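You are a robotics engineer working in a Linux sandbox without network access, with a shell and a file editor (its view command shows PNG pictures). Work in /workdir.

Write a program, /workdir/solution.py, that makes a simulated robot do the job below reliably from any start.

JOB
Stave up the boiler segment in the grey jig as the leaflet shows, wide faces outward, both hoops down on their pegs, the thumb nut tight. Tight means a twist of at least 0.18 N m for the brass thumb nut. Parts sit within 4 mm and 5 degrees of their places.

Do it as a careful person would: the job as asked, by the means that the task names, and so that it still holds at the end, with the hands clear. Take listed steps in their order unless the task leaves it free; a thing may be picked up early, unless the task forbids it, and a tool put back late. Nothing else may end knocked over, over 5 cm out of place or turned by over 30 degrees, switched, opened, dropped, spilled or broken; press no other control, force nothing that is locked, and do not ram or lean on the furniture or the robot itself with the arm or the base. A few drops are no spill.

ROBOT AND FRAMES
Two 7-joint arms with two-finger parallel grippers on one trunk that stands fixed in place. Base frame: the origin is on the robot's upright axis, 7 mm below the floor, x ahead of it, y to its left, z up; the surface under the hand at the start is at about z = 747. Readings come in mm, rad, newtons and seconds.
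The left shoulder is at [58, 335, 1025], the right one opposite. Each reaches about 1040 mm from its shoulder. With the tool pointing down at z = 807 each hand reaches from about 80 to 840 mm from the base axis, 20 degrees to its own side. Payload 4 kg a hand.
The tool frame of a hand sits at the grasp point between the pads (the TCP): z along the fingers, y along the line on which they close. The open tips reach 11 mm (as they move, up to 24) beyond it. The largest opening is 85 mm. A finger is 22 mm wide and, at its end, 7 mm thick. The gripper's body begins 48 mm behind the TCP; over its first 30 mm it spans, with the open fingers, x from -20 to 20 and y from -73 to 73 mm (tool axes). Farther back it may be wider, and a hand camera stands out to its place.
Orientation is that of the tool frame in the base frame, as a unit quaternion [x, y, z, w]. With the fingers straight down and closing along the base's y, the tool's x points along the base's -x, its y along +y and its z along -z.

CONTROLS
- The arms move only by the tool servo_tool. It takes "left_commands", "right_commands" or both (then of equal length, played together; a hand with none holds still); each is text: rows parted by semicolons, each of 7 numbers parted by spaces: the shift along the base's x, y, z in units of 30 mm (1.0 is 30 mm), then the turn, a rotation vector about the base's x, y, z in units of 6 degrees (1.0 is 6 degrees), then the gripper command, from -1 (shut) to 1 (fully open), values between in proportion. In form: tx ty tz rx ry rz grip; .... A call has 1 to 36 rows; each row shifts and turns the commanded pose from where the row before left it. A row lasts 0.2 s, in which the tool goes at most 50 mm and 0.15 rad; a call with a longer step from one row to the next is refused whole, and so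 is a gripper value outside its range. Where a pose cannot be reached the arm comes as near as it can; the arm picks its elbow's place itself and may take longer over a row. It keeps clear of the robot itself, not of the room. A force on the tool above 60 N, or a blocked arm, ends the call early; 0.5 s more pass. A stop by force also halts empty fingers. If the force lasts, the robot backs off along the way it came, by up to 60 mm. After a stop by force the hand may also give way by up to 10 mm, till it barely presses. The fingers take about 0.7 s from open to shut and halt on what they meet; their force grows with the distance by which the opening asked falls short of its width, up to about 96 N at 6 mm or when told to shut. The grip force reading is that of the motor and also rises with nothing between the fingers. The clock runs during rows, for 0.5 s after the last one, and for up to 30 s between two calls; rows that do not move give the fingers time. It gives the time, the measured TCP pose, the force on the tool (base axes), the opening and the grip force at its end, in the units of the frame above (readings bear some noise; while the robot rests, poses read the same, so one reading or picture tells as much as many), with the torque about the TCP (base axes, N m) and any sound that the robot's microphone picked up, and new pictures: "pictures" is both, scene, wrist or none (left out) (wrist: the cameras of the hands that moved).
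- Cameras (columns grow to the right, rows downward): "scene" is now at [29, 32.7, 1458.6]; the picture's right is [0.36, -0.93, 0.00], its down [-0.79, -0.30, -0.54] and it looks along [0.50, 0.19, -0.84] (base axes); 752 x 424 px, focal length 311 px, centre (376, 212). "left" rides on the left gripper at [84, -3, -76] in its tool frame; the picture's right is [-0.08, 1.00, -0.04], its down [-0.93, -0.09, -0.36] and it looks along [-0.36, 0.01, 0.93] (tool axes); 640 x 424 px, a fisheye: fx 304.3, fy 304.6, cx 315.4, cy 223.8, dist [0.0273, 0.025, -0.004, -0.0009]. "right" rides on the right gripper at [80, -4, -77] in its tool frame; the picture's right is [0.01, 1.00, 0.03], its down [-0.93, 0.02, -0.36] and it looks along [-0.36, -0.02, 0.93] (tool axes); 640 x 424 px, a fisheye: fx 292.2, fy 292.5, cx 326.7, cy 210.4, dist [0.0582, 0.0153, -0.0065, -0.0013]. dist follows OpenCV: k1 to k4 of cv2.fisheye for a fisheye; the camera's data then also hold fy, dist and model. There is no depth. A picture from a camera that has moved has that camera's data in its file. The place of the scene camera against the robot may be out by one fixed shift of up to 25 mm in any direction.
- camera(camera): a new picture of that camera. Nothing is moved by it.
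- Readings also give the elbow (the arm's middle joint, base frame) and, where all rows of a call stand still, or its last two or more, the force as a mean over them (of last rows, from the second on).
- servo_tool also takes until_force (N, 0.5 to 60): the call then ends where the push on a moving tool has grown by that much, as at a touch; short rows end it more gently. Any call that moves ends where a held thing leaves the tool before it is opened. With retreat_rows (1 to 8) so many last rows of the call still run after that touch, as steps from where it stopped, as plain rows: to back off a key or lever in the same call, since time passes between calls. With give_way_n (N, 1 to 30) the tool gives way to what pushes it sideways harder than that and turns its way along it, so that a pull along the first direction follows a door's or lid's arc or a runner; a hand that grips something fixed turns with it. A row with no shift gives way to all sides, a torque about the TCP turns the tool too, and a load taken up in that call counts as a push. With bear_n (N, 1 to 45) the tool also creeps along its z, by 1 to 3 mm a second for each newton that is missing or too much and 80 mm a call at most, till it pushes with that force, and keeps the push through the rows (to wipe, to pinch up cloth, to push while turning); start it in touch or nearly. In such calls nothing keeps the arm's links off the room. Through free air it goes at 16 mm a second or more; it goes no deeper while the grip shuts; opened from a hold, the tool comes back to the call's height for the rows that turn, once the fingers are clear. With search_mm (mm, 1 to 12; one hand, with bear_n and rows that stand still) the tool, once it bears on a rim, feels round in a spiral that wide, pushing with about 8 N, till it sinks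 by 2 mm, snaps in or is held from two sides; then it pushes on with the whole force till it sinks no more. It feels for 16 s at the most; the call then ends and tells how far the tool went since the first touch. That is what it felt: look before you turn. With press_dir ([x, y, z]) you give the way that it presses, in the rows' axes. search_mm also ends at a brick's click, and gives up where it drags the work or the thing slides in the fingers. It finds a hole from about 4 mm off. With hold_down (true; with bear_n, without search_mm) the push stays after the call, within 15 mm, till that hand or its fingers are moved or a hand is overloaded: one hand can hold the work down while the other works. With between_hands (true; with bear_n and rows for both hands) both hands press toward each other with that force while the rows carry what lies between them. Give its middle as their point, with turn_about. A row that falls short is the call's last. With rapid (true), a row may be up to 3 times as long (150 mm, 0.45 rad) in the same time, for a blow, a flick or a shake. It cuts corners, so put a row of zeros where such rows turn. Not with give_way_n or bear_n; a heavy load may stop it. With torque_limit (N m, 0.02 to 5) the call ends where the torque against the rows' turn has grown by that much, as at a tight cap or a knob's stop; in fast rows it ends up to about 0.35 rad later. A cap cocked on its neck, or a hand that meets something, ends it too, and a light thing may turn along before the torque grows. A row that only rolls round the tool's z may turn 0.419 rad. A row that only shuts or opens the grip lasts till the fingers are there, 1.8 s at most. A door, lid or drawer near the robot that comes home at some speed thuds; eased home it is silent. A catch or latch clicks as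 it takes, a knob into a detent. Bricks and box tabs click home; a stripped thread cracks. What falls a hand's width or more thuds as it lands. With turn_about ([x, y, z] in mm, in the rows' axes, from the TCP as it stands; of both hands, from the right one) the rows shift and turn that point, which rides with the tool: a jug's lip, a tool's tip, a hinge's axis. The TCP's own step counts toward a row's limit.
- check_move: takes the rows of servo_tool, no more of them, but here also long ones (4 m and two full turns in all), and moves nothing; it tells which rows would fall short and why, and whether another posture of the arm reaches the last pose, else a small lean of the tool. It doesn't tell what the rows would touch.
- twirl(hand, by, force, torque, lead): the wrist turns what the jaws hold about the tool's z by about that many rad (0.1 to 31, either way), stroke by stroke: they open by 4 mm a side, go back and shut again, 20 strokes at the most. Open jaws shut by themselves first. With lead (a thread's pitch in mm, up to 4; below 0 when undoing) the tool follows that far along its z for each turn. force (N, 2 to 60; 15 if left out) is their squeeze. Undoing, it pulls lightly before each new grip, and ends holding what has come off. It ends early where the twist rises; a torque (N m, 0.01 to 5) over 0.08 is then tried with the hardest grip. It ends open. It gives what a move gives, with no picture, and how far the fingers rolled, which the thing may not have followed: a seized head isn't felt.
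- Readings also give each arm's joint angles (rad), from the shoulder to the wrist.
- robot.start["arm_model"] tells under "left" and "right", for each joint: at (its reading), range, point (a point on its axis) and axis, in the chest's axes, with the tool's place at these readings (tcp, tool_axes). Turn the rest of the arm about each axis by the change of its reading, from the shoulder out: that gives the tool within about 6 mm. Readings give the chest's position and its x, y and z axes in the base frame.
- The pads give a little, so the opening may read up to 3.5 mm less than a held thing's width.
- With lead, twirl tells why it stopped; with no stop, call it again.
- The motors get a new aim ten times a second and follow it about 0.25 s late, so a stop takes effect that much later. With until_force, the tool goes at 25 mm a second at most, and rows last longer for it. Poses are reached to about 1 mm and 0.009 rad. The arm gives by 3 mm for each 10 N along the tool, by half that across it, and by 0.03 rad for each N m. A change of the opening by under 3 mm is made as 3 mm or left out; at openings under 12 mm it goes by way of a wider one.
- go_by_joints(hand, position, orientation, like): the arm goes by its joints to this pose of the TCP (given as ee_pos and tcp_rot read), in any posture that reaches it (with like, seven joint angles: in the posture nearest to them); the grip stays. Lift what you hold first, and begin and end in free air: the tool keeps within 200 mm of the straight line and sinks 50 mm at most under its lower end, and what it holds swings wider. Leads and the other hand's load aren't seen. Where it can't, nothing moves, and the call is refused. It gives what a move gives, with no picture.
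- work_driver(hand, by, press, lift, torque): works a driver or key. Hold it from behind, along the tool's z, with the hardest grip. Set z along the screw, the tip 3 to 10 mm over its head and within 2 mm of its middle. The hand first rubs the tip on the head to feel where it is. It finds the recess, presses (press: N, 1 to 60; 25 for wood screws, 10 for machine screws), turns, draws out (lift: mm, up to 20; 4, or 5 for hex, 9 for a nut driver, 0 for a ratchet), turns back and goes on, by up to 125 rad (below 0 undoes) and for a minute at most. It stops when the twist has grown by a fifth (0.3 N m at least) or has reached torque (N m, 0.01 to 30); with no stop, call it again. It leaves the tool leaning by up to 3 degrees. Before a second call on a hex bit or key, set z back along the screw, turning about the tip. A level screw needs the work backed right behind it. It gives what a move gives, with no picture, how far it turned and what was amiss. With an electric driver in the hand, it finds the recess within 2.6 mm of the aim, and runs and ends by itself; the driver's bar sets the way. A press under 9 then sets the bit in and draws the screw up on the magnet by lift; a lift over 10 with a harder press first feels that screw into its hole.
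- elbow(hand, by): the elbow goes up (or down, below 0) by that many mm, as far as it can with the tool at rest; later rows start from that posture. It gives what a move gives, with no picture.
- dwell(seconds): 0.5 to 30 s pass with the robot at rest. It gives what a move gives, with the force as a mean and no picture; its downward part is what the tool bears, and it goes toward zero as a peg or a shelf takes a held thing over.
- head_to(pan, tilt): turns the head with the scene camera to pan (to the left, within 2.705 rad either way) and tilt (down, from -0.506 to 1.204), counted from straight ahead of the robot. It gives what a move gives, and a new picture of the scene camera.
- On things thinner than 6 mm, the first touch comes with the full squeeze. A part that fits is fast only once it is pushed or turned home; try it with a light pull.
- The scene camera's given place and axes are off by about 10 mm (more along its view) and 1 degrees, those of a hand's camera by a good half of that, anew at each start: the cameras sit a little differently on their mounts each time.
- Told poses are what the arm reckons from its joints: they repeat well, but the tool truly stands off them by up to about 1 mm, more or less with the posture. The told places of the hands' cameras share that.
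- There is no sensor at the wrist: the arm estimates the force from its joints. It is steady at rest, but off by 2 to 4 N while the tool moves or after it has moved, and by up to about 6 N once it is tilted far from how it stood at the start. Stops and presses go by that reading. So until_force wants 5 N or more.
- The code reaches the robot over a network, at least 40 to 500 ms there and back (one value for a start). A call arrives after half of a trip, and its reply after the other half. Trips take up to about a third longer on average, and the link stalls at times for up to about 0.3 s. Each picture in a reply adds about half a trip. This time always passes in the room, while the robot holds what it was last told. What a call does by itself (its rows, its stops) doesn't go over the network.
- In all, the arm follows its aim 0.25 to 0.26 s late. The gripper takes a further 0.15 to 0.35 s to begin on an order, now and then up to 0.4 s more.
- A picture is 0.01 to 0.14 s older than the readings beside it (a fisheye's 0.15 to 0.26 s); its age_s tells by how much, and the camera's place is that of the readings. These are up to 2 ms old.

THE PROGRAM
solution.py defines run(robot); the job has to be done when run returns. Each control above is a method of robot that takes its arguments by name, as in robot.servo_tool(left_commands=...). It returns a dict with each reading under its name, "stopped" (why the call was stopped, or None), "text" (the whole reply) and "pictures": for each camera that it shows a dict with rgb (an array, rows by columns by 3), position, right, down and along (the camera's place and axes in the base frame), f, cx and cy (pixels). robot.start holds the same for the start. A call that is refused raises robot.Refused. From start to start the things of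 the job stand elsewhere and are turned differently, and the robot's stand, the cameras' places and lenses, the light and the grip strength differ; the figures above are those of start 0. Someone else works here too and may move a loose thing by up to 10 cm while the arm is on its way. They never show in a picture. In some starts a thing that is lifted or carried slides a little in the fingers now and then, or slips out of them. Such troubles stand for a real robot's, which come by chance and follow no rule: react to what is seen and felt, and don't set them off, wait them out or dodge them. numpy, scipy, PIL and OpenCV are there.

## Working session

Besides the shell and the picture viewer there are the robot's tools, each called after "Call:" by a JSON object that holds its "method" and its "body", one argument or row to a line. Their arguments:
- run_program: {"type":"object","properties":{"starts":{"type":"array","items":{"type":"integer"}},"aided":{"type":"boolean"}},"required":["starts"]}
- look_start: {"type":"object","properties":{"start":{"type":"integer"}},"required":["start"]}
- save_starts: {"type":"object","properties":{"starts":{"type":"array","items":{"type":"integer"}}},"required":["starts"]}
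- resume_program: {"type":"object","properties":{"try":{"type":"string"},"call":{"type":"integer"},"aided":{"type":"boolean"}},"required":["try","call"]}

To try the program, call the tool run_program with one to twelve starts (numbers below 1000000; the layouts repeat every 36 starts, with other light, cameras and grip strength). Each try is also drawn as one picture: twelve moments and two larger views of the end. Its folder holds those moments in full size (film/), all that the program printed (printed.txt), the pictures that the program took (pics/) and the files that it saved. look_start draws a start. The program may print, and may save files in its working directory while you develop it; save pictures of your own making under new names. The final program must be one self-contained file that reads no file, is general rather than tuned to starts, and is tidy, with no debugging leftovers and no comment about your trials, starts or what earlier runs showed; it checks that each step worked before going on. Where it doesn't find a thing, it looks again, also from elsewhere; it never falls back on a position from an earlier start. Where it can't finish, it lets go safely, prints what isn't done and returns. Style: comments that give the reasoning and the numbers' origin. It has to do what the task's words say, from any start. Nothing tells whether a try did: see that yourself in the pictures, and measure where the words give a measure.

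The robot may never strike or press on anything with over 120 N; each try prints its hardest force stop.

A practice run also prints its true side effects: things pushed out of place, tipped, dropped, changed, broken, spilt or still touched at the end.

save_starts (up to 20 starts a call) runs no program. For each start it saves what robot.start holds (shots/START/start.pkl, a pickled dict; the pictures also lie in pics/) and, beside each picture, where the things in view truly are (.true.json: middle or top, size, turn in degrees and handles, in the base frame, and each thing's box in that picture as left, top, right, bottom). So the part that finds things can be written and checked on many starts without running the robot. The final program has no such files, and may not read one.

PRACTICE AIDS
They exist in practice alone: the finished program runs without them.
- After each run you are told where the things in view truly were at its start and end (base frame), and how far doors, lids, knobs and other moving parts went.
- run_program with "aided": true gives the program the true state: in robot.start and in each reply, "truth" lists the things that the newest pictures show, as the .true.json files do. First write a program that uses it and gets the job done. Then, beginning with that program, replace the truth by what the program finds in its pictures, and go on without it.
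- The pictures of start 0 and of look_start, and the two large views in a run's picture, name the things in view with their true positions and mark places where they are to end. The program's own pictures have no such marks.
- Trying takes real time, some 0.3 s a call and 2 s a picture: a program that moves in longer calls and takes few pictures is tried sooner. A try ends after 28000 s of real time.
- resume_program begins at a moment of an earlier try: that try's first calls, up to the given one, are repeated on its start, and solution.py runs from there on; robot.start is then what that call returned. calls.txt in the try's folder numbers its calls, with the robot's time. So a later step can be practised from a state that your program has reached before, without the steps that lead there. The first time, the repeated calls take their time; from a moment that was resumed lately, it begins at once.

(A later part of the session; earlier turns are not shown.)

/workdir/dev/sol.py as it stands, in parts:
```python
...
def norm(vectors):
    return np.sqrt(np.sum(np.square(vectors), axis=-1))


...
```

Call:
{"method": "run_program", "body": {
  "starts": [161,162,163,165,166,167,169,170,171,172,173,176]
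}}

```text
start 161: the program ran to its end; ended at 1103 s after 421 calls; force stops 0; side effects: none; picture: runs/034_start161/film.png
truly, at the start (base frame, mm): bossed former middle [535.0, 275.0, 762.0], turned -37.0 degrees; bossed former middle [336.0, 28.0, 762.0], turned -155.0 degrees; long spacer sleeve middle [685.0, -41.0, 775.0], turned -30.0 degrees; bevelled stave middle [688.0, 268.0, 796.0], turned -133.0 degrees; bevelled stave middle [665.0, 243.0, 796.0], turned -133.0 degrees; bevelled stave middle [642.0, 218.0, 796.0], turned -133.0 degrees; bevelled stave middle [718.0, 240.0, 796.0], turned -133.0 degrees; bevelled stave middle [695.0, 215.0, 796.0], turned -133.0 degrees; bevelled stave middle [672.0, 191.0, 796.0], turned -133.0 degrees; bevelled stave middle [447.0, 6.0, 796.0], turned -133.0 degrees; bevelled stave middle [424.0, -19.0, 796.0], turned -133.0 degrees; bevelled stave middle [401.0, -44.0, 796.0], turned -133.0 degrees; bevelled stave middle [477.0, -22.0, 796.0], turned -133.0 degrees; bevelled stave middle [454.0, -47.0, 796.0], turned -133.0 degrees; bevelled stave middle [431.0, -72.0, 796.0], turned -133.0 degrees; clamping hoop middle [779.0, 130.0, 756.0], turned -132.0 degrees
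truly, at the end (base frame, mm): bossed former middle [567.0, 92.0, 850.0], turned -120.0 degrees; bevelled stave middle [594.0, 122.0, 806.0], turned 138.0 degrees; bevelled stave middle [605.0, 104.0, 806.0], turned 108.0 degrees; bevelled stave middle [606.0, 83.0, 806.0], turned 76.0 degrees; bevelled stave middle [555.0, 130.0, 806.0], turned -162.0 degrees; bevelled stave middle [576.0, 131.0, 806.0], turned 168.0 degrees; bevelled stave middle [537.0, 119.0, 806.0], turned -132.0 degrees; bevelled stave middle [579.0, 53.0, 806.0], turned 18.0 degrees; bevelled stave middle [539.0, 62.0, 806.0], turned -43.0 degrees; bevelled stave middle [528.0, 80.0, 806.0], turned -73.0 degrees; bevelled stave middle [527.0, 100.0, 806.0], turned -102.0 degrees; bevelled stave middle [597.0, 64.0, 806.0], turned 47.0 degrees; bevelled stave middle [559.0, 52.0, 806.0], turned -13.0 degrees; clamping hoop middle [567.0, 91.0, 824.0], turned -133.0 degrees; clamping hoop middle [567.0, 91.0, 798.0], turned -42.0 degrees; brass thumb nut middle [567.0, 91.0, 871.0], turned -64.0 degrees

start 162: the program ran to its end; ended at 1352 s after 538 calls; force stops 0; side effects: none; picture: runs/034_start162/film.png
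truly, at the start (base frame, mm): bossed former middle [577.0, 37.0, 753.0], turned -152.0 degrees; bossed former middle [363.0, -166.0, 753.0], turned 136.0 degrees; long spacer sleeve middle [614.0, -74.0, 767.0], turned -78.0 degrees; bevelled stave middle [698.0, 10.0, 790.0], turned -142.0 degrees; bevelled stave middle [670.0, -12.0, 790.0], turned -142.0 degrees; bevelled stave middle [642.0, -34.0, 790.0], turned -142.0 degrees; bevelled stave middle [725.0, -24.0, 790.0], turned -142.0 degrees; bevelled stave middle [697.0, -47.0, 790.0], turned -142.0 degrees; bevelled stave middle [669.0, -69.0, 790.0], turned -142.0 degrees; bevelled stave middle [419.0, -211.0, 790.0], turned -142.0 degrees; bevelled stave middle [391.0, -233.0, 790.0], turned -142.0 degrees; bevelled stave middle [363.0, -256.0, 790.0], turned -142.0 degrees; bevelled stave middle [446.0, -245.0, 790.0], turned -142.0 degrees; bevelled stave middle [418.0, -268.0, 790.0], turned -142.0 degrees; bevelled stave middle [390.0, -290.0, 790.0], turned -142.0 degrees; clamping hoop middle [766.0, -119.0, 747.0], turned -152.0 degrees
truly, at the end (base frame, mm): bossed former middle [551.0, -147.0, 847.0], turned 167.0 degrees; bevelled stave middle [566.0, -107.0, 800.0], turned 158.0 degrees; bevelled stave middle [545.0, -105.0, 800.0], turned -171.0 degrees; bevelled stave middle [510.0, -131.0, 800.0], turned -112.0 degrees; bevelled stave middle [524.0, -114.0, 800.0], turned -142.0 degrees; bevelled stave middle [578.0, -182.0, 800.0], turned 38.0 degrees; bevelled stave middle [508.0, -154.0, 800.0], turned -82.0 degrees; bevelled stave middle [591.0, -163.0, 800.0], turned 69.0 degrees; bevelled stave middle [593.0, -141.0, 800.0], turned 99.0 degrees; bevelled stave middle [584.0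, -120.0, 800.0], turned 129.0 degrees; bevelled stave middle [517.0, -175.0, 800.0], turned -51.0 degrees; bevelled stave middle [535.0, -188.0, 800.0], turned -22.0 degrees; bevelled stave middle [557.0, -191.0, 800.0], turned 8.0 degrees; clamping hoop middle [550.0, -148.0, 792.0], turned -51.0 degrees; clamping hoop middle [551.0, -147.0, 819.0], turned -142.0 degrees; brass thumb nut middle [550.0, -148.0, 869.0], turned -146.0 degrees

start 163: the program ran to its end; ended at 1105 s after 453 calls; force stops 0; side effects: none; picture: runs/034_start163/film.png
truly, at the start (base frame, mm): bossed former middle [588.0, 167.0, 751.0], turned 166.0 degrees; bossed former middle [399.0, -49.0, 751.0], turned -126.0 degrees; long spacer sleeve middle [472.0, 128.0, 765.0], turned 108.0 degrees; bevelled stave middle [681.0, 142.0, 788.0], turned -131.0 degrees; bevelled stave middle [658.0, 115.0, 788.0], turned -131.0 degrees; bevelled stave middle [634.0, 88.0, 788.0], turned -131.0 degrees; bevelled stave middle [714.0, 112.0, 788.0], turned -131.0 degrees; bevelled stave middle [690.0, 85.0, 788.0], turned -131.0 degrees; bevelled stave middle [667.0, 58.0, 788.0], turned -131.0 degrees; bevelled stave middle [446.0, -125.0, 788.0], turned -131.0 degrees; bevelled stave middle [422.0, -152.0, 788.0], turned -131.0 degrees; bevelled stave middle [398.0, -179.0, 788.0], turned -131.0 degrees; bevelled stave middle [479.0, -154.0, 788.0], turned -131.0 degrees; bevelled stave middle [455.0, -181.0, 788.0], turned -131.0 degrees; bevelled stave middle [431.0, -208.0, 788.0], turned -131.0 degrees; clamping hoop middle [749.0, 18.0, 745.0], turned -133.0 degrees
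truly, at the end (base frame, mm): bossed former middle [564.0, -40.0, 845.0], turned -93.0 degrees; bevelled stave middle [572.0, 3.0, 798.0], turned 169.0 degrees; bevelled stave middle [532.0, -11.0, 798.0], turned -132.0 degrees; bevelled stave middle [523.0, -54.0, 798.0], turned -72.0 degrees; bevelled stave middle [606.0, -49.0, 798.0], turned 78.0 degrees; bevelled stave middle [550.0, 1.0, 798.0], turned -161.0 degrees; bevelled stave middle [592.0, -7.0, 798.0], turned 139.0 degrees; bevelled stave middle [597.0, -69.0, 798.0], turned 49.0 degrees; bevelled stave middle [605.0, -25.0, 798.0], turned 110.0 degrees; bevelled stave middle [555.0, -83.0, 798.0], turned -11.0 degrees; bevelled stave middle [535.0, -73.0, 798.0], turned -41.0 degrees; bevelled stave middle [578.0, -81.0, 798.0], turned 19.0 degrees; bevelled stave middle [521.0, -31.0, 798.0], turned -101.0 degrees; clamping hoop middle [564.0, -40.0, 790.0], turned -41.0 degrees; clamping hoop middle [564.0, -40.0, 818.0], turned -131.0 degrees; brass thumb nut middle [564.0, -40.0, 868.0], turned 150.0 degrees

start 165: the program ran to its end; ended at 1123 s after 453 calls; force stops 0; side effects: none; picture: runs/034_start165/film.png
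truly, at the start (base frame, mm): bossed former middle [295.0, 215.0, 756.0], turned -108.0 degrees; bossed former middle [319.0, -220.0, 756.0], turned -126.0 degrees; long spacer sleeve middle [325.0, -105.0, 769.0], turned -113.0 degrees; bevelled stave middle [422.0, 211.0, 791.0], turned -95.0 degrees; bevelled stave middle [420.0, 177.0, 791.0], turned -95.0 degrees; bevelled stave middle [417.0, 144.0, 791.0], turned -95.0 degrees; bevelled stave middle [464.0, 207.0, 791.0], turned -95.0 degrees; bevelled stave middle [461.0, 174.0, 791.0], turned -95.0 degrees; bevelled stave middle [458.0, 140.0, 791.0], turned -95.0 degrees; bevelled stave middle [392.0, -144.0, 791.0], turned -95.0 degrees; bevelled stave middle [389.0, -177.0, 791.0], turned -95.0 degrees; bevelled stave middle [386.0, -211.0, 791.0], turned -95.0 degrees; bevelled stave middle [433.0, -147.0, 791.0], turned -95.0 degrees; bevelled stave middle [430.0, -181.0, 791.0], turned -95.0 degrees; bevelled stave middle [427.0, -215.0, 791.0], turned -95.0 degrees; clamping hoop middle [545.0, 150.0, 750.0], turned -87.0 degrees
truly, at the end (base frame, mm): bossed former middle [435.0, -2.0, 844.0], turned -94.0 degrees; bevelled stave middle [459.0, 31.0, 800.0], turned 145.0 degrees; bevelled stave middle [472.0, 14.0, 800.0], turned 114.0 degrees; bevelled stave middle [395.0, 1.0, 800.0], turned -95.0 degrees; bevelled stave middle [438.0, 38.0, 800.0], turned 175.0 degrees; bevelled stave middle [476.0, -6.0, 800.0], turned 85.0 degrees; bevelled stave middle [469.0, -26.0, 800.0], turned 55.0 degrees; bevelled stave middle [432.0, -43.0, 800.0], turned -5.0 degrees; bevelled stave middle [412.0, -36.0, 800.0], turned -35.0 degrees; bevelled stave middle [452.0, -39.0, 800.0], turned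 25.0 degrees; bevelled stave middle [398.0, -20.0, 800.0], turned -65.0 degrees; bevelled stave middle [402.0, 21.0, 800.0], turned -125.0 degrees; bevelled stave middle [418.0, 34.0, 800.0], turned -155.0 degrees; clamping hoop middle [435.0, -2.0, 792.0], turned -6.0 degrees; clamping hoop middle [435.0, -3.0, 818.0], turned -95.0 degrees; brass thumb nut middle [435.0, -3.0, 865.0], turned 15.0 degrees

start 166: the program ran to its end; ended at 2279 s after 876 calls; force stops 0; side effects: none; picture: runs/034_start166/film.png
truly, at the start (base frame, mm): bossed former middle [648.0, 328.0, 755.0], turned 112.0 degrees; bossed former middle [382.0, 18.0, 755.0], turned 75.0 degrees; long spacer sleeve middle [631.0, -41.0, 768.0], turned 148.0 degrees; bevelled stave middle [708.0, 290.0, 790.0], turned -131.0 degrees; bevelled stave middle [686.0, 265.0, 790.0], turned -131.0 degrees; bevelled stave middle [664.0, 240.0, 790.0], turned -131.0 degrees; bevelled stave middle [739.0, 263.0, 790.0], turned -131.0 degrees; bevelled stave middle [717.0, 238.0, 790.0], turned -131.0 degrees; bevelled stave middle [695.0, 213.0, 790.0], turned -131.0 degrees; bevelled stave middle [475.0, 21.0, 790.0], turned -131.0 degrees; bevelled stave middle [453.0, -4.0, 790.0], turned -131.0 degrees; bevelled stave middle [431.0, -30.0, 790.0], turned -131.0 degrees; bevelled stave middle [506.0, -6.0, 790.0], turned -131.0 degrees; bevelled stave middle [484.0, -31.0, 790.0], turned -131.0 degrees; bevelled stave middle [462.0, -56.0, 790.0], turned -131.0 degrees; clamping hoop middle [793.0, 85.0, 750.0], turned -147.0 degrees
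truly, at the end (base frame, mm): bossed former middle [593.0, 110.0, 843.0], turned 108.0 degrees; bevelled stave middle [619.0, 141.0, 799.0], turned 139.0 degrees; bevelled stave middle [631.0, 124.0, 799.0], turned 110.0 degrees; bevelled stave middle [555.0, 97.0, 799.0], turned -71.0 degrees; bevelled stave middle [580.0, 148.0, 799.0], turned -158.0 degrees; bevelled stave middle [600.0, 150.0, 799.0], turned 169.0 degrees; bevelled stave middle [562.0, 136.0, 799.0], turned 50.0 degrees; bevelled stave middle [624.0, 84.0, 799.0], turned 50.0 degrees; bevelled stave middle [633.0, 103.0, 799.0], turned 80.0 degrees; bevelled stave middle [585.0, 70.0, 799.0], turned -11.0 degrees; bevelled stave middle [553.0, 118.0, 799.0], turned 80.0 degrees; bevelled stave middle [606.0, 72.0, 799.0], turned 19.0 degrees; bevelled stave middle [567.0, 80.0, 799.0], turned -40.0 degrees; clamping hoop middle [593.0, 110.0, 817.0], turned -131.0 degrees; clamping hoop middle [592.0, 110.0, 791.0], turned 140.0 degrees; brass thumb nut middle [593.0, 110.0, 863.0], turned -154.0 degrees

start 167: the program ran to its end; ended at 1225 s after 462 calls; force stops 0; side effects: none; picture: runs/034_start167/film.png
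truly, at the start (base frame, mm): bossed former middle [625.0, 124.0, 746.0], turned 171.0 degrees; bossed former middle [320.0, -167.0, 746.0], turned -162.0 degrees; long spacer sleeve middle [425.0, -29.0, 760.0], turned -95.0 degrees; bevelled stave middle [732.0, 69.0, 783.0], turned -136.0 degrees; bevelled stave middle [706.0, 44.0, 783.0], turned -136.0 degrees; bevelled stave middle [680.0, 19.0, 783.0], turned -136.0 degrees; bevelled stave middle [762.0, 38.0, 783.0], turned -136.0 degrees; bevelled stave middle [736.0, 13.0, 783.0], turned -136.0 degrees; bevelled stave middle [711.0, -12.0, 783.0], turned -136.0 degrees; bevelled stave middle [475.0, -178.0, 783.0], turned -136.0 degrees; bevelled stave middle [450.0, -203.0, 783.0], turned -136.0 degrees; bevelled stave middle [424.0, -228.0, 783.0], turned -136.0 degrees; bevelled stave middle [506.0, -210.0, 783.0], turned -136.0 degrees; bevelled stave middle [480.0, -234.0, 783.0], turned -136.0 degrees; bevelled stave middle [454.0, -259.0, 783.0], turned -136.0 degrees; clamping hoop middle [791.0, -73.0, 740.0], turned -161.0 degrees
truly, at the end (base frame, mm): bossed former middle [600.0, -103.0, 760.0], turned 175.0 degrees; bossed former middle [600.0, -102.0, 839.0], turned 142.0 degrees; long spacer sleeve middle [600.0, -102.0, 800.0], turned -62.0 degrees; bevelled stave middle [613.0, -61.0, 793.0], turned 163.0 degrees; bevelled stave middle [591.0, -60.0, 793.0], turned -167.0 degrees; bevelled stave middle [570.0, -72.0, 793.0], turned -136.0 degrees; bevelled stave middle [630.0, -133.0, 793.0], turned 44.0 degrees; bevelled stave middle [559.0, -113.0, 793.0], turned -77.0 degrees; bevelled stave middle [631.0, -73.0, 793.0], turned 133.0 degrees; bevelled stave middle [611.0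, -144.0, 793.0], turned 14.0 degrees; bevelled stave middle [641.0, -114.0, 793.0], turned 74.0 degrees; bevelled stave middle [642.0, -92.0, 793.0], turned 105.0 degrees; bevelled stave middle [559.0, -90.0, 793.0], turned -106.0 degrees; bevelled stave middle [588.0, -144.0, 793.0], turned -15.0 degrees; bevelled stave middle [569.0, -133.0, 793.0], turned -46.0 degrees; clamping hoop middle [601.0, -102.0, 811.0], turned -136.0 degrees

start 169: the program ran to its end; ended at 1067 s after 422 calls; force stops 0; side effects: none; picture: runs/034_start169/film.png
truly, at the start (base frame, mm): bossed former middle [505.0, 52.0, 753.0], turned -161.0 degrees; bossed former middle [326.0, -86.0, 753.0], turned -139.0 degrees; long spacer sleeve middle [430.0, -51.0, 767.0], turned -68.0 degrees; bevelled stave middle [750.0, 166.0, 790.0], turned -136.0 degrees; bevelled stave middle [724.0, 141.0, 790.0], turned -136.0 degrees; bevelled stave middle [699.0, 116.0, 790.0], turned -136.0 degrees; bevelled stave middle [781.0, 135.0, 790.0], turned -136.0 degrees; bevelled stave middle [755.0, 110.0, 790.0], turned -136.0 degrees; bevelled stave middle [730.0, 85.0, 790.0], turned -136.0 degrees; bevelled stave middle [496.0, -83.0, 790.0], turned -136.0 degrees; bevelled stave middle [470.0, -108.0, 790.0], turned -136.0 degrees; bevelled stave middle [445.0, -133.0, 790.0], turned -136.0 degrees; bevelled stave middle [527.0, -115.0, 790.0], turned -136.0 degrees; bevelled stave middle [501.0, -140.0, 790.0], turned -136.0 degrees; bevelled stave middle [476.0, -165.0, 790.0], turned -136.0 degrees; clamping hoop middle [812.0, 57.0, 747.0], turned -140.0 degrees
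truly, at the end (base frame, mm): bossed former middle [620.0, -6.0, 846.0], turned -125.0 degrees; bevelled stave middle [651.0, 24.0, 800.0], turned 134.0 degrees; bevelled stave middle [609.0, 36.0, 799.0], turned -166.0 degrees; bevelled stave middle [590.0, 24.0, 800.0], turned -135.0 degrees; bevelled stave middle [632.0, 35.0, 800.0], turned 164.0 degrees; bevelled stave middle [662.0, -18.0, 800.0], turned 74.0 degrees; bevelled stave middle [662.0, 5.0, 800.0], turned 104.0 degrees; bevelled stave middle [650.0, -37.0, 800.0], turned 44.0 degrees; bevelled stave middle [579.0, 5.0, 800.0], turned -106.0 degrees; bevelled stave middle [609.0, -48.0, 800.0], turned -16.0 degrees; bevelled stave middle [590.0, -37.0, 800.0], turned -46.0 degrees; bevelled stave middle [631.0, -48.0, 800.0], turned 14.0 degrees; bevelled stave middle [578.0, -17.0, 800.0], turned -76.0 degrees; clamping hoop middle [621.0, -6.0, 818.0], turned -136.0 degrees; clamping hoop middle [620.0, -6.0, 791.0], turned 134.0 degrees; brass thumb nut middle [620.0, -6.0, 868.0], turned 106.0 degrees

start 170: the program ran to its end; ended at 1162 s after 442 calls; force stops 0; side effects: none; picture: runs/034_start170/film.png
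truly, at the start (base frame, mm): bossed former middle [652.0, 380.0, 752.0], turned -48.0 degrees; bossed former middle [488.0, 167.0, 752.0], turned -156.0 degrees; long spacer sleeve middle [561.0, 310.0, 766.0], turned -48.0 degrees; bevelled stave middle [733.0, 312.0, 788.0], turned -129.0 degrees; bevelled stave middle [711.0, 284.0, 788.0], turned -129.0 degrees; bevelled stave middle [689.0, 256.0, 788.0], turned -129.0 degrees; bevelled stave middle [768.0, 285.0, 788.0], turned -129.0 degrees; bevelled stave middle [745.0, 257.0, 788.0], turned -129.0 degrees; bevelled stave middle [723.0, 229.0, 788.0], turned -129.0 degrees; bevelled stave middle [511.0, 34.0, 788.0], turned -129.0 degrees; bevelled stave middle [488.0, 7.0, 788.0], turned -129.0 degrees; bevelled stave middle [466.0, -21.0, 788.0], turned -129.0 degrees; bevelled stave middle [545.0, 7.0, 788.0], turned -129.0 degrees; bevelled stave middle [522.0, -21.0, 788.0], turned -129.0 degrees; bevelled stave middle [500.0, -49.0, 788.0], turned -129.0 degrees; clamping hoop middle [806.0, 186.0, 746.0], turned -157.0 degrees
truly, at the end (base frame, mm): bossed former middle [625.0, 126.0, 845.0], turned -125.0 degrees; bevelled stave middle [652.0, 159.0, 798.0], turned 141.0 degrees; bevelled stave middle [632.0, 168.0, 798.0], turned 171.0 degrees; bevelled stave middle [591.0, 152.0, 798.0], turned -132.0 degrees; bevelled stave middle [667.0, 119.0, 798.0], turned 81.0 degrees; bevelled stave middle [609.0, 166.0, 798.0], turned -159.0 degrees; bevelled stave middle [665.0, 141.0, 798.0], turned 111.0 degrees; bevelled stave middle [659.0, 99.0, 798.0], turned 51.0 degrees; bevelled stave middle [585.0, 109.0, 799.0], turned -65.0 degrees; bevelled stave middle [599.0, 91.0, 798.0],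 turned -36.0 degrees; bevelled stave middle [620.0, 82.0, 798.0], turned -7.0 degrees; bevelled stave middle [641.0, 85.0, 798.0], turned 22.0 degrees; bevelled stave middle [582.0, 132.0, 798.0], turned -98.0 degrees; clamping hoop middle [625.0, 125.0, 817.0], turned -129.0 degrees; clamping hoop middle [625.0, 126.0, 789.0], turned 143.0 degrees; brass thumb nut middle [624.0, 125.0, 867.0], turned -3.0 degrees

start 171: the program ran to its end; ended at 1227 s after 440 calls; force stops 0; side effects: none; picture: runs/034_start171/film.png
truly, at the start (base frame, mm): bossed former middle [549.0, 134.0, 750.0], turned 62.0 degrees; bossed former middle [386.0, 10.0, 750.0], turned -138.0 degrees; long spacer sleeve middle [656.0, 251.0, 763.0], turned 59.0 degrees; bevelled stave middle [716.0, 134.0, 785.0], turned -140.0 degrees; bevelled stave middle [690.0, 112.0, 785.0], turned -140.0 degrees; bevelled stave middle [664.0, 90.0, 785.0], turned -140.0 degrees; bevelled stave middle [743.0, 102.0, 785.0], turned -140.0 degrees; bevelled stave middle [717.0, 80.0, 785.0], turned -140.0 degrees; bevelled stave middle [691.0, 57.0, 785.0], turned -140.0 degrees; bevelled stave middle [444.0, -95.0, 785.0], turned -140.0 degrees; bevelled stave middle [418.0, -118.0, 785.0], turned -140.0 degrees; bevelled stave middle [391.0, -140.0, 785.0], turned -140.0 degrees; bevelled stave middle [471.0, -128.0, 785.0], turned -140.0 degrees; bevelled stave middle [445.0, -150.0, 785.0], turned -140.0 degrees; bevelled stave middle [419.0, -172.0, 785.0], turned -140.0 degrees; clamping hoop middle [780.0, 35.0, 744.0], turned -127.0 degrees
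truly, at the end (base frame, mm): bossed former middle [574.0, -27.0, 840.0], turned -121.0 degrees; bevelled stave middle [589.0, 12.0, 795.0], turned 158.0 degrees; bevelled stave middle [606.0, -1.0, 795.0], turned 129.0 degrees; bevelled stave middle [548.0, 6.0, 795.0], turned -141.0 degrees; bevelled stave middle [613.0, -42.0, 795.0], turned 68.0 degrees; bevelled stave middle [567.0, 14.0, 795.0], turned -172.0 degrees; bevelled stave middle [615.0, -20.0, 795.0], turned 99.0 degrees; bevelled stave middle [600.0, -59.0, 795.0], turned 38.0 degrees; bevelled stave middle [559.0, -65.0, 795.0], turned -23.0 degrees; bevelled stave middle [542.0, -53.0, 795.0], turned -52.0 degrees; bevelled stave middle [535.0, -11.0, 795.0], turned -112.0 degrees; bevelled stave middle [580.0, -68.0, 795.0], turned 8.0 degrees; bevelled stave middle [533.0, -32.0, 795.0], turned -82.0 degrees; clamping hoop middle [574.0, -27.0, 786.0], turned -50.0 degrees; clamping hoop middle [574.0, -26.0, 813.0], turned -143.0 degrees; brass thumb nut middle [574.0, -27.0, 861.0], turned 0.0 degrees

start 172: the program ran to its end; ended at 1333 s after 471 calls; force stops 0; side effects: none; picture: runs/034_start172/film.png
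truly, at the start (base frame, mm): bossed former middle [521.0, 201.0, 743.0], turned 166.0 degrees; bossed former middle [488.0, -140.0, 743.0], turned -111.0 degrees; long spacer sleeve middle [499.0, -12.0, 757.0], turned 45.0 degrees; bevelled stave middle [627.0, 220.0, 780.0], turned -93.0 degrees; bevelled stave middle [625.0, 185.0, 780.0], turned -93.0 degrees; bevelled stave middle [623.0, 149.0, 780.0], turned -93.0 degrees; bevelled stave middle [670.0, 218.0, 780.0], turned -93.0 degrees; bevelled stave middle [668.0, 182.0, 780.0], turned -93.0 degrees; bevelled stave middle [666.0, 146.0, 780.0], turned -93.0 degrees; bevelled stave middle [607.0, -135.0, 780.0], turned -93.0 degrees; bevelled stave middle [605.0, -171.0, 780.0], turned -93.0 degrees; bevelled stave middle [603.0, -207.0, 780.0], turned -93.0 degrees; bevelled stave middle [650.0, -138.0, 780.0], turned -93.0 degrees; bevelled stave middle [648.0, -173.0, 780.0], turned -93.0 degrees; bevelled stave middle [646.0, -209.0, 780.0], turned -93.0 degrees; clamping hoop middle [745.0, 177.0, 737.0], turned -79.0 degrees
truly, at the end (base frame, mm): bossed former middle [646.0, 6.0, 837.0], turned 164.0 degrees; bevelled stave middle [610.0, 29.0, 790.0], turned -122.0 degrees; bevelled stave middle [627.0, 44.0, 790.0], turned -153.0 degrees; bevelled stave middle [665.0, -34.0, 790.0], turned 25.0 degrees; bevelled stave middle [649.0, 48.0, 790.0], turned 177.0 degrees; bevelled stave middle [685.0, 25.0, 790.0], turned 114.0 degrees; bevelled stave middle [670.0, 42.0, 790.0], turned 147.0 degrees; bevelled stave middle [643.0, -38.0, 790.0], turned -4.0 degrees; bevelled stave middle [608.0, -14.0, 790.0], turned -63.0 degrees; bevelled stave middle [690.0, 3.0, 790.0], turned 87.0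 degrees; bevelled stave middle [603.0, 8.0, 790.0], turned -93.0 degrees; bevelled stave middle [623.0, -31.0, 790.0], turned -34.0 degrees; bevelled stave middle [683.0, -18.0, 790.0], turned 57.0 degrees; clamping hoop middle [647.0, 5.0, 781.0], turned -2.0 degrees; clamping hoop middle [646.0, 5.0, 809.0], turned -93.0 degrees; brass thumb nut middle [647.0, 5.0, 859.0], turned 39.0 degrees

start 173: the program ran to its end; ended at 2679 s after 934 calls; force stops 0; side effects: none; picture: runs/034_start173/film.png
truly, at the start (base frame, mm): bossed former middle [684.0, 346.0, 759.0], turned 122.0 degrees; bossed former middle [413.0, 65.0, 759.0], turned -177.0 degrees; long spacer sleeve middle [566.0, 278.0, 772.0], turned -35.0 degrees; bevelled stave middle [742.0, 301.0, 793.0], turned -131.0 degrees; bevelled stave middle [720.0, 276.0, 793.0], turned -131.0 degrees; bevelled stave middle [698.0, 250.0, 793.0], turned -131.0 degrees; bevelled stave middle [773.0, 274.0, 793.0], turned -131.0 degrees; bevelled stave middle [751.0, 248.0, 793.0], turned -131.0 degrees; bevelled stave middle [729.0, 223.0, 793.0], turned -131.0 degrees; bevelled stave middle [507.0, 34.0, 793.0], turned -131.0 degrees; bevelled stave middle [485.0, 9.0, 793.0], turned -131.0 degrees; bevelled stave middle [462.0, -17.0, 793.0], turned -131.0 degrees; bevelled stave middle [538.0, 7.0, 793.0], turned -131.0 degrees; bevelled stave middle [515.0, -19.0, 793.0], turned -131.0 degrees; bevelled stave middle [493.0, -44.0, 793.0], turned -131.0 degrees; clamping hoop middle [837.0, 201.0, 753.0], turned -149.0 degrees
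truly, at the end (base frame, mm): bossed former middle [626.0, 122.0, 846.0], turned -163.0 degrees; bevelled stave middle [653.0, 151.0, 802.0], turned 137.0 degrees; bevelled stave middle [586.0, 131.0, 803.0], turned 77.0 degrees; bevelled stave middle [596.0, 149.0, 802.0], turned -133.0 degrees; bevelled stave middle [635.0, 161.0, 802.0], turned 167.0 degrees; bevelled stave middle [614.0, 160.0, 802.0], turned -163.0 degrees; bevelled stave middle [664.0, 134.0, 802.0], turned 108.0 degrees; bevelled stave middle [656.0, 95.0, 802.0], turned 49.0 degrees; bevelled stave middle [587.0, 109.0, 802.0], turned -72.0 degrees; bevelled stave middle [598.0, 91.0, 802.0], turned -41.0 degrees; bevelled stave middle [665.0, 113.0, 802.0], turned 78.0 degrees; bevelled stave middle [639.0, 83.0, 802.0], turned 19.0 degrees; bevelled stave middle [617.0, 82.0, 802.0], turned -12.0 degrees; clamping hoop middle [626.0, 122.0, 821.0], turned -131.0 degrees; clamping hoop middle [626.0, 121.0, 794.0], turned 138.0 degrees; brass thumb nut middle [625.0, 122.0, 867.0], turned 112.0 degrees

start 176: the program ran to its end; ended at 1083 s after 422 calls; force stops 0; side effects: none; picture: runs/034_start176/film.png
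truly, at the start (base frame, mm): bossed former middle [640.0, 254.0, 751.0], turned -46.0 degrees; bossed former middle [329.0, 1.0, 751.0], turned 143.0 degrees; long spacer sleeve middle [668.0, -159.0, 764.0], turned -16.0 degrees; bevelled stave middle [726.0, 169.0, 786.0], turned -140.0 degrees; bevelled stave middle [699.0, 147.0, 786.0], turned -140.0 degrees; bevelled stave middle [673.0, 124.0, 786.0], turned -140.0 degrees; bevelled stave middle [753.0, 137.0, 786.0], turned -140.0 degrees; bevelled stave middle [726.0, 115.0, 786.0], turned -140.0 degrees; bevelled stave middle [700.0, 92.0, 786.0], turned -140.0 degrees; bevelled stave middle [454.0, -61.0, 786.0], turned -140.0 degrees; bevelled stave middle [428.0, -83.0, 786.0], turned -140.0 degrees; bevelled stave middle [401.0, -105.0, 786.0], turned -140.0 degrees; bevelled stave middle [481.0, -93.0, 786.0], turned -140.0 degrees; bevelled stave middle [455.0, -115.0, 786.0], turned -140.0 degrees; bevelled stave middle [428.0, -137.0, 786.0], turned -140.0 degrees; clamping hoop middle [816.0, 39.0, 745.0], turned -150.0 degrees
truly, at the end (base frame, mm): bossed former middle [583.0, 9.0, 841.0], turned 168.0 degrees; bevelled stave middle [615.0, 35.0, 796.0], turned 130.0 degrees; bevelled stave middle [597.0, 47.0, 796.0], turned 161.0 degrees; bevelled stave middle [557.0, 40.0, 796.0], turned -140.0 degrees; bevelled stave middle [622.0, -6.0, 796.0], turned 70.0 degrees; bevelled stave middle [576.0, 49.0, 796.0], turned -170.0 degrees; bevelled stave middle [624.0, 16.0, 796.0], turned 100.0 degrees; bevelled stave middle [591.0, -33.0, 796.0], turned 10.0 degrees; bevelled stave middle [545.0, 22.0, 796.0], turned -110.0 degrees; bevelled stave middle [552.0, -19.0, 796.0], turned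 -52.0 degrees; bevelled stave middle [543.0, 1.0, 796.0], turned -80.0 degrees; bevelled stave middle [610.0, -24.0, 796.0], turned 40.0 degrees; bevelled stave middle [570.0, -31.0, 796.0], turned -19.0 degrees; clamping hoop middle [584.0, 8.0, 814.0], turned -139.0 degrees; clamping hoop middle [584.0, 8.0, 787.0], turned -50.0 degrees; brass thumb nut middle [583.0, 8.0, 862.0], turned -23.0 degrees
```

```bash
cd /workdir/runs; for d in 034_*; do echo "== $d: $(ls $d | tr '\n' ' ')"; cat $d/printed.txt | cut -c1-200; done; head -20 034_start166/calls.txt | cut -c1-260
```

```text
== 034_start161: calls.txt film film.png pics printed.txt solution.py 
== 034_start162: calls.txt film film.png pics printed.txt solution.py 
== 034_start163: calls.txt film film.png pics printed.txt solution.py 
== 034_start165: calls.txt film film.png pics printed.txt solution.py 
== 034_start166: calls.txt film film.png pics printed.txt solution.py 
== 034_start167: calls.txt film film.png pics printed.txt solution.py 
== 034_start169: calls.txt film film.png pics printed.txt solution.py 
== 034_start170: calls.txt film film.png pics printed.txt solution.py 
== 034_start171: calls.txt film film.png pics printed.txt solution.py 
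== 034_start172: calls.txt film film.png pics printed.txt solution.py 
== 034_start173: calls.txt film film.png pics printed.txt solution.py 
== 034_start176: calls.txt film film.png pics printed.txt solution.py 
1 12.2 s go_by_joints
2 23.7 s go_by_joints
3 27.1 s servo_tool
4 27.3 s camera
5 31.3 s servo_tool
6 31.5 s camera
7 35.9 s servo_tool
8 36.0 s camera
9 38.6 s servo_tool
10 38.8 s camera
11 42.2 s servo_tool
12 42.4 s camera
13 50.6 s servo_tool
14 52.1 s servo_tool
15 56.0 s servo_tool
16 56.2 s camera
17 60.2 s servo_tool
18 60.4 s camera
19 64.0 s servo_tool
20 64.2 s camera
```

View /workdir/runs/034_start166/film.png

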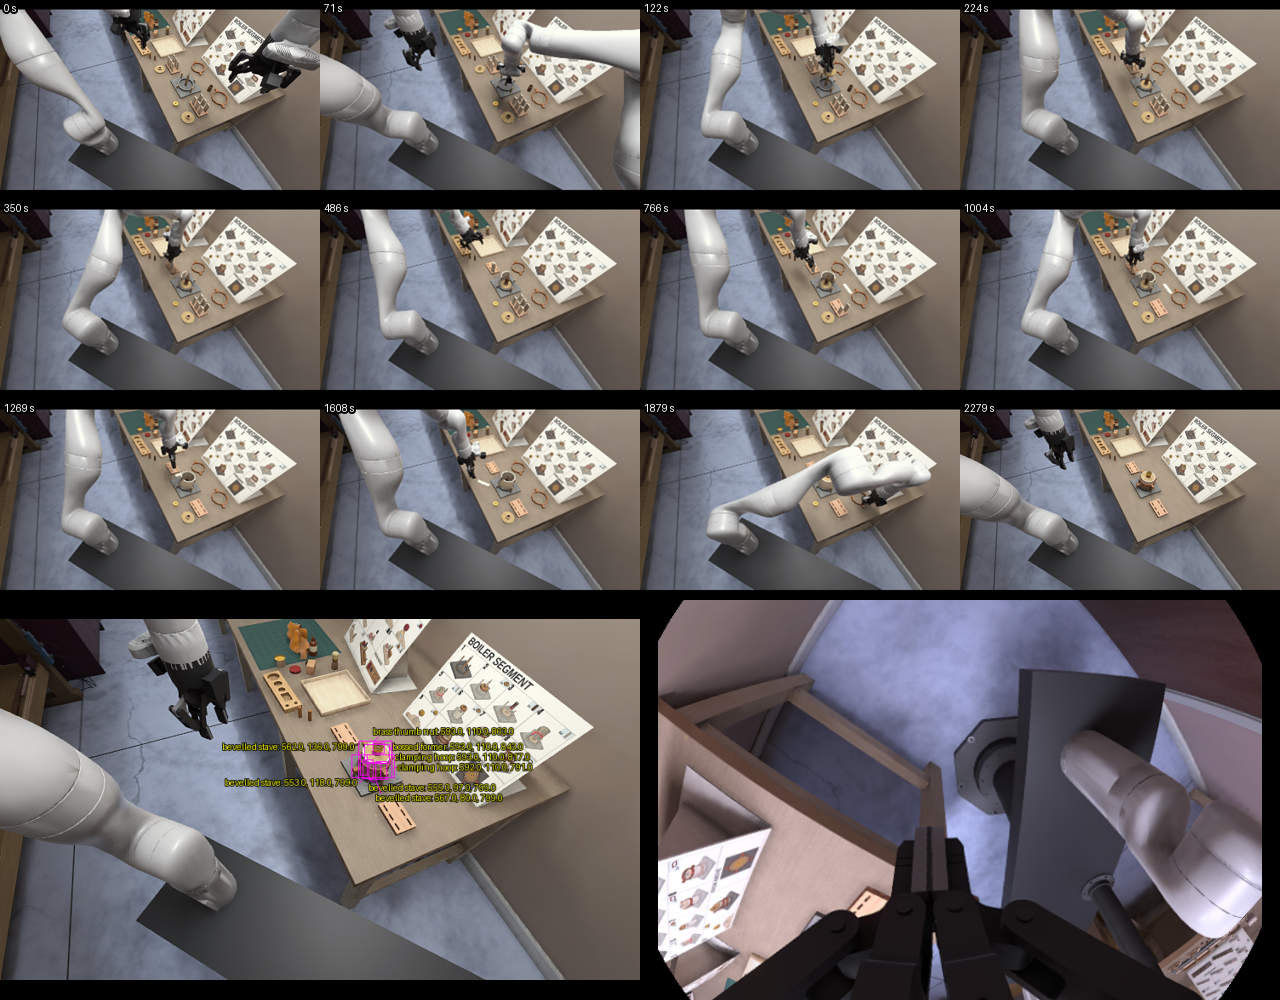

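View /workdir/runs/034_start167/film.png

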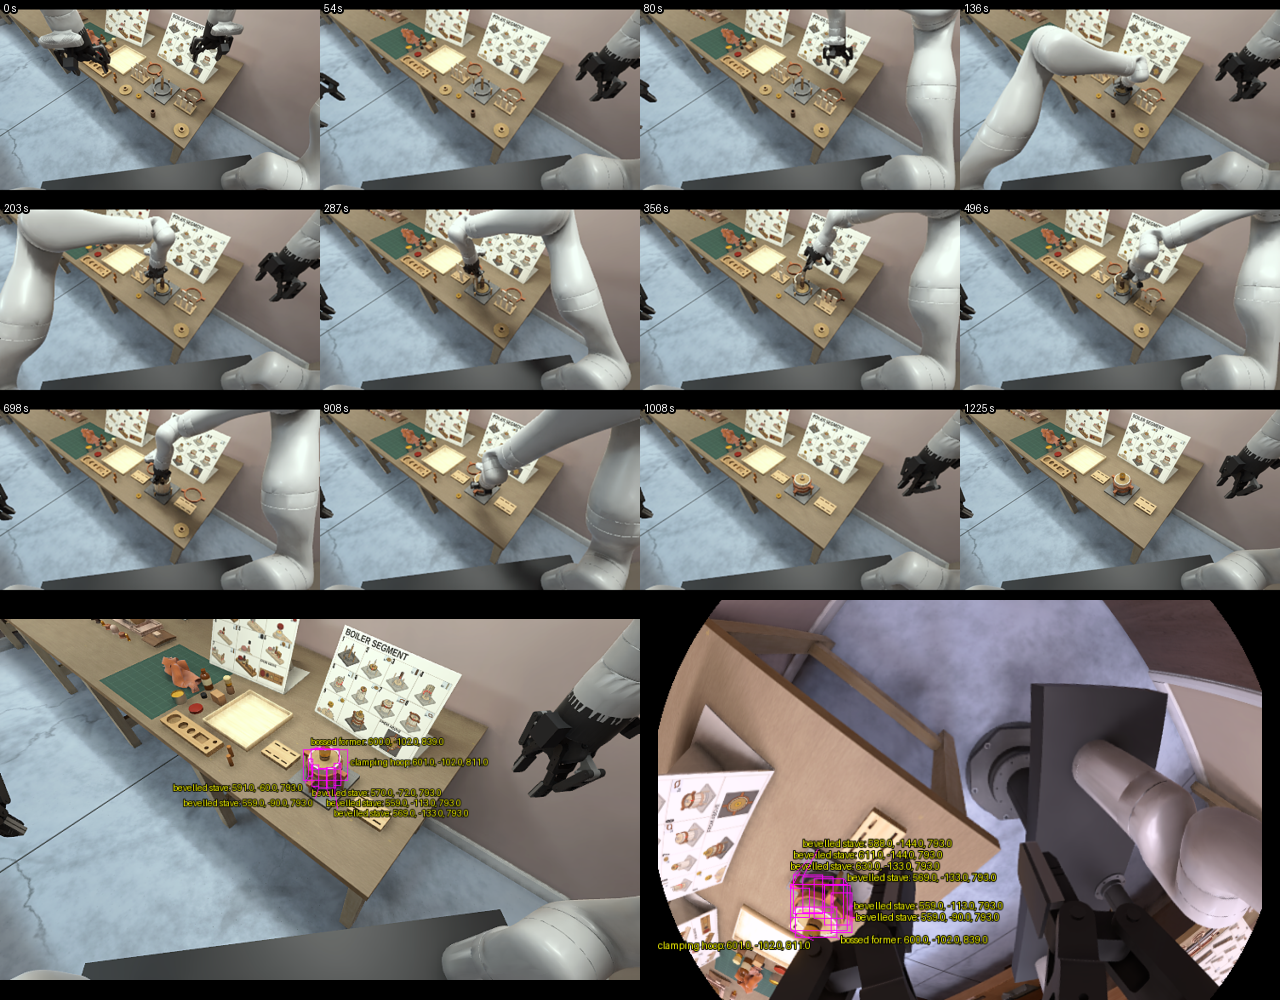

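View /workdir/runs/034_start173/film.png

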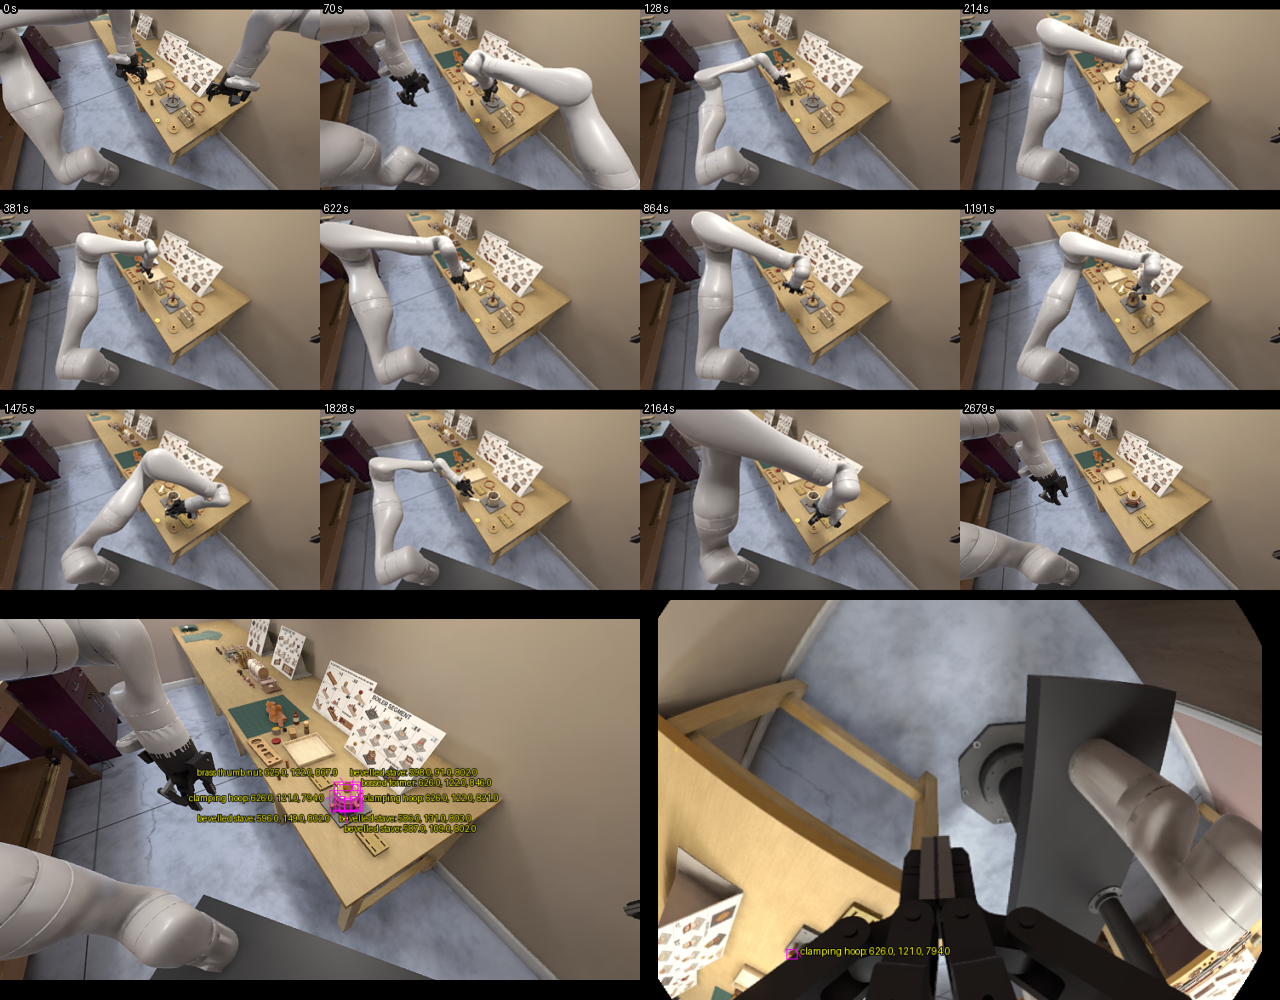

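```bash
cd /workdir/runs; for s in 166 173 167; do ls 034_start$s/pics | grep png | wc -l; ls 034_start$s/pics | grep png | tail -32 | tr '\n' ' '; echo; done; cat 034_start166/pics/$(ls 034_start166/pics | grep json | tail -1); cat /workdir/dev/show.py
```

```text
260
810_left.png 812_left.png 814_left.png 816_left.png 822_left.png 828_left.png 831_left.png 833_left.png 835_left.png 838_left.png 844_left.png 852_left.png 854_left.png 856_left.png 858_left.png 872_left.png 874_left.png 876_left.png 878_left.png 881_left.png 887_left.png 895_left.png 897_left.png 899_left.png 901_left.png 915_left.png 917_left.png 919_left.png 921_left.png 923_left.png 930_left.png 938_left.png 
286
872_left.png 874_left.png 880_left.png 886_left.png 889_left.png 891_left.png 893_left.png 895_left.png 901_left.png 906_left.png 911_left.png 913_left.png 915_left.png 917_left.png 931_left.png 933_left.png 935_left.png 937_left.png 939_left.png 945_left.png 949_left.png 955_left.png 957_left.png 959_left.png 961_left.png 975_left.png 977_left.png 979_left.png 981_left.png 983_left.png 989_left.png 997_left.png 
103
382_right.png 384_right.png 386_right.png 388_right.png 395_right.png 401_right.png 404_right.png 406_right.png 408_right.png 411_right.png 417_right.png 425_right.png 427_right.png 429_right.png 432_right.png 446_right.png 449_right.png 451_right.png 453_right.png 455_right.png 461_right.png 469_right.png 471_right.png 474_right.png 476_right.png 491_right.png 493_right.png 495_right.png 497_right.png 499_right.png 505_right.png 514_right.png 
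{"position": [554.0, 36.7, 1003.8], "right": [-0.929, 0.3679, 0.0412], "down": [0.338, 0.7974, 0.4999], "along": [0.1511, 0.4784, -0.8651], "f": 308.5, "cx": 326.8, "cy": 210.9, "fy": 308.8, "dist": [0.0278, 0.0217, -0.0051, -0.0011], "model": "fisheye", "age_s": 0.187}"""show.py out run:call[,call..] ... [-r radius] [-z height] [-s size] [-c cols] [-p x,y]: crops of hand pictures around the jig"""
from off import *
def opt(k,d):
    if k in sys.argv:
        i=sys.argv.index(k); v=sys.argv[i+1]; del sys.argv[i:i+2]; return eval(v)
    return d
SH={s.name:s for s in (JIG,FORMER,SLEEVE,NUT,HOOP,STAVE,RACK,STICK)}
def restore(run,n,cls=None):
    k=int(run.split('start')[1]); b=(cls or Job)(Mock(k%36)); S=pickle.load(open(f'/workdir/runs/{run}/states.pkl','rb'))
    s=S[max([m for m in S if m<=n] or [min(S)])]
    b.things=[Thing(SH[a],p,z) for a,p,z,f in s['things']]; b.jig=b.things[0]; b.fitted=[t for t,r in zip(b.things,s['things']) if r[3]]
    for a,m,l in zip(b.arms,s['mounts'],s['loads']):
        a.mount.pose=m
        if l: a.load,a.held=Thing(SH[l[0]],np.eye(4),b.size),l[1]
    meta=pickle.load(open(f'/workdir/runs/{run}/meta.pkl','rb'))
    for m in sorted(meta):
        if m<=n: b.link.reply={**b.link.reply,**meta[m]}; b.link.robot.r.update(meta[m])
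    for a in b.arms: a.aim=a.tool
    return b
def crop(v,c,r,size,label=''):
    """a pinhole crop, upright"""
    z=unit(c-v.eye); up=Z if abs(z[2])<.97 else -v.pose[:3,1]; x=unit(np.cross(z,up)); y=np.cross(z,x); g=np.linspace(-r,r,size)
    P=c+g[None,:,None]*x+g[:,None,None]*y
    im=np.ascontiguousarray(sample(v.rgb,v.project(P),cv2.INTER_CUBIC)[...,::-1]); cv2.putText(im,label,(4,14),0,.5,(0,255,255)); return im
def sheet(ims,cols,out):
    ims=ims+[ims[0]*0]*(-len(ims)%cols); cv2.imwrite(out,np.vstack([np.hstack(ims[i:i+cols]) for i in range(0,len(ims),cols)]))
if __name__=='__main__':
    r,z,size,cols,p=opt('-r',85),opt('-z',60),opt('-s',400),opt('-c',4),opt('-p',(0,0)); ims=[]
    for a in sys.argv[2:]:
        run,ns=a.split(':'); run=run.replace('_','_start')
        for n in map(int,ns.split(',')):
            b=restore(run,n); P=pics(run,b); n=min(P,key=lambda m:abs(m-n))
            ims.append(crop(P[n](),b.jig.world((*p,z)),r,size,f'{run} {n}'))
    sheet(ims,min(cols,len(ims)),sys.argv[1])
```

```bash
mkdir -p /tmp/v; cat > /workdir/dev/tops.py <<'EOF'
"""tops.py out run x y ztop pic,pic,..: the plane of the staves' tops, rectified from hand pictures"""
import sys,json,glob,numpy as np,cv2
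def rect(path,c,half,size):
    j=json.load(open(path[:-4]+'.json')); im=cv2.imread(path); g=np.linspace(-half,half,size)
    P=np.dstack(np.broadcast_arrays(c[0]+g[None,:],c[1]-g[:,None],c[2]))-j['position']
    s=P@np.array([j['right'],j['down'],j['along']]).T; r=np.hypot(s[...,0],s[...,1]); th=np.arctan2(r,s[...,2])
    b=th*np.polyval([*j['dist'][::-1],1],th**2)
    u=j['cx']+j['f']*s[...,0]*b/r; v=j['cy']+j['fy']*s[...,1]*b/r
    return cv2.remap(im,u.astype('f4'),v.astype('f4'),cv2.INTER_CUBIC),np.linalg.norm(np.array(j['position'])-c)
if __name__=='__main__':
    out,run=sys.argv[1:3]; c=np.array(sys.argv[3:6],float); ims=[]; half=float(sys.argv[7]) if len(sys.argv)>7 else 58
    for n in sys.argv[6].split(','):
        p=glob.glob(f'/workdir/runs/{run}/pics/{n}_*.png')[0]; im,d=rect(p,c,half,600); cv2.putText(im,f'{run} {n} d={d:.0f}',(4,16),0,.55,(0,255,255)); ims.append(im)
    ims+=[ims[0]*0]*(len(ims)%2)
    cv2.imwrite(out,np.vstack([np.hstack(ims[i:i+2]) for i in range(0,len(ims),2)]))
EOF
cd /workdir/dev; python3 tops.py /tmp/v/a.png 034_start166 593 110 842 828,844,887,930; python3 tops.py /tmp/v/b.png 034_start173 626 122 845 886,906,949,989
```

```text
(no output)
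```

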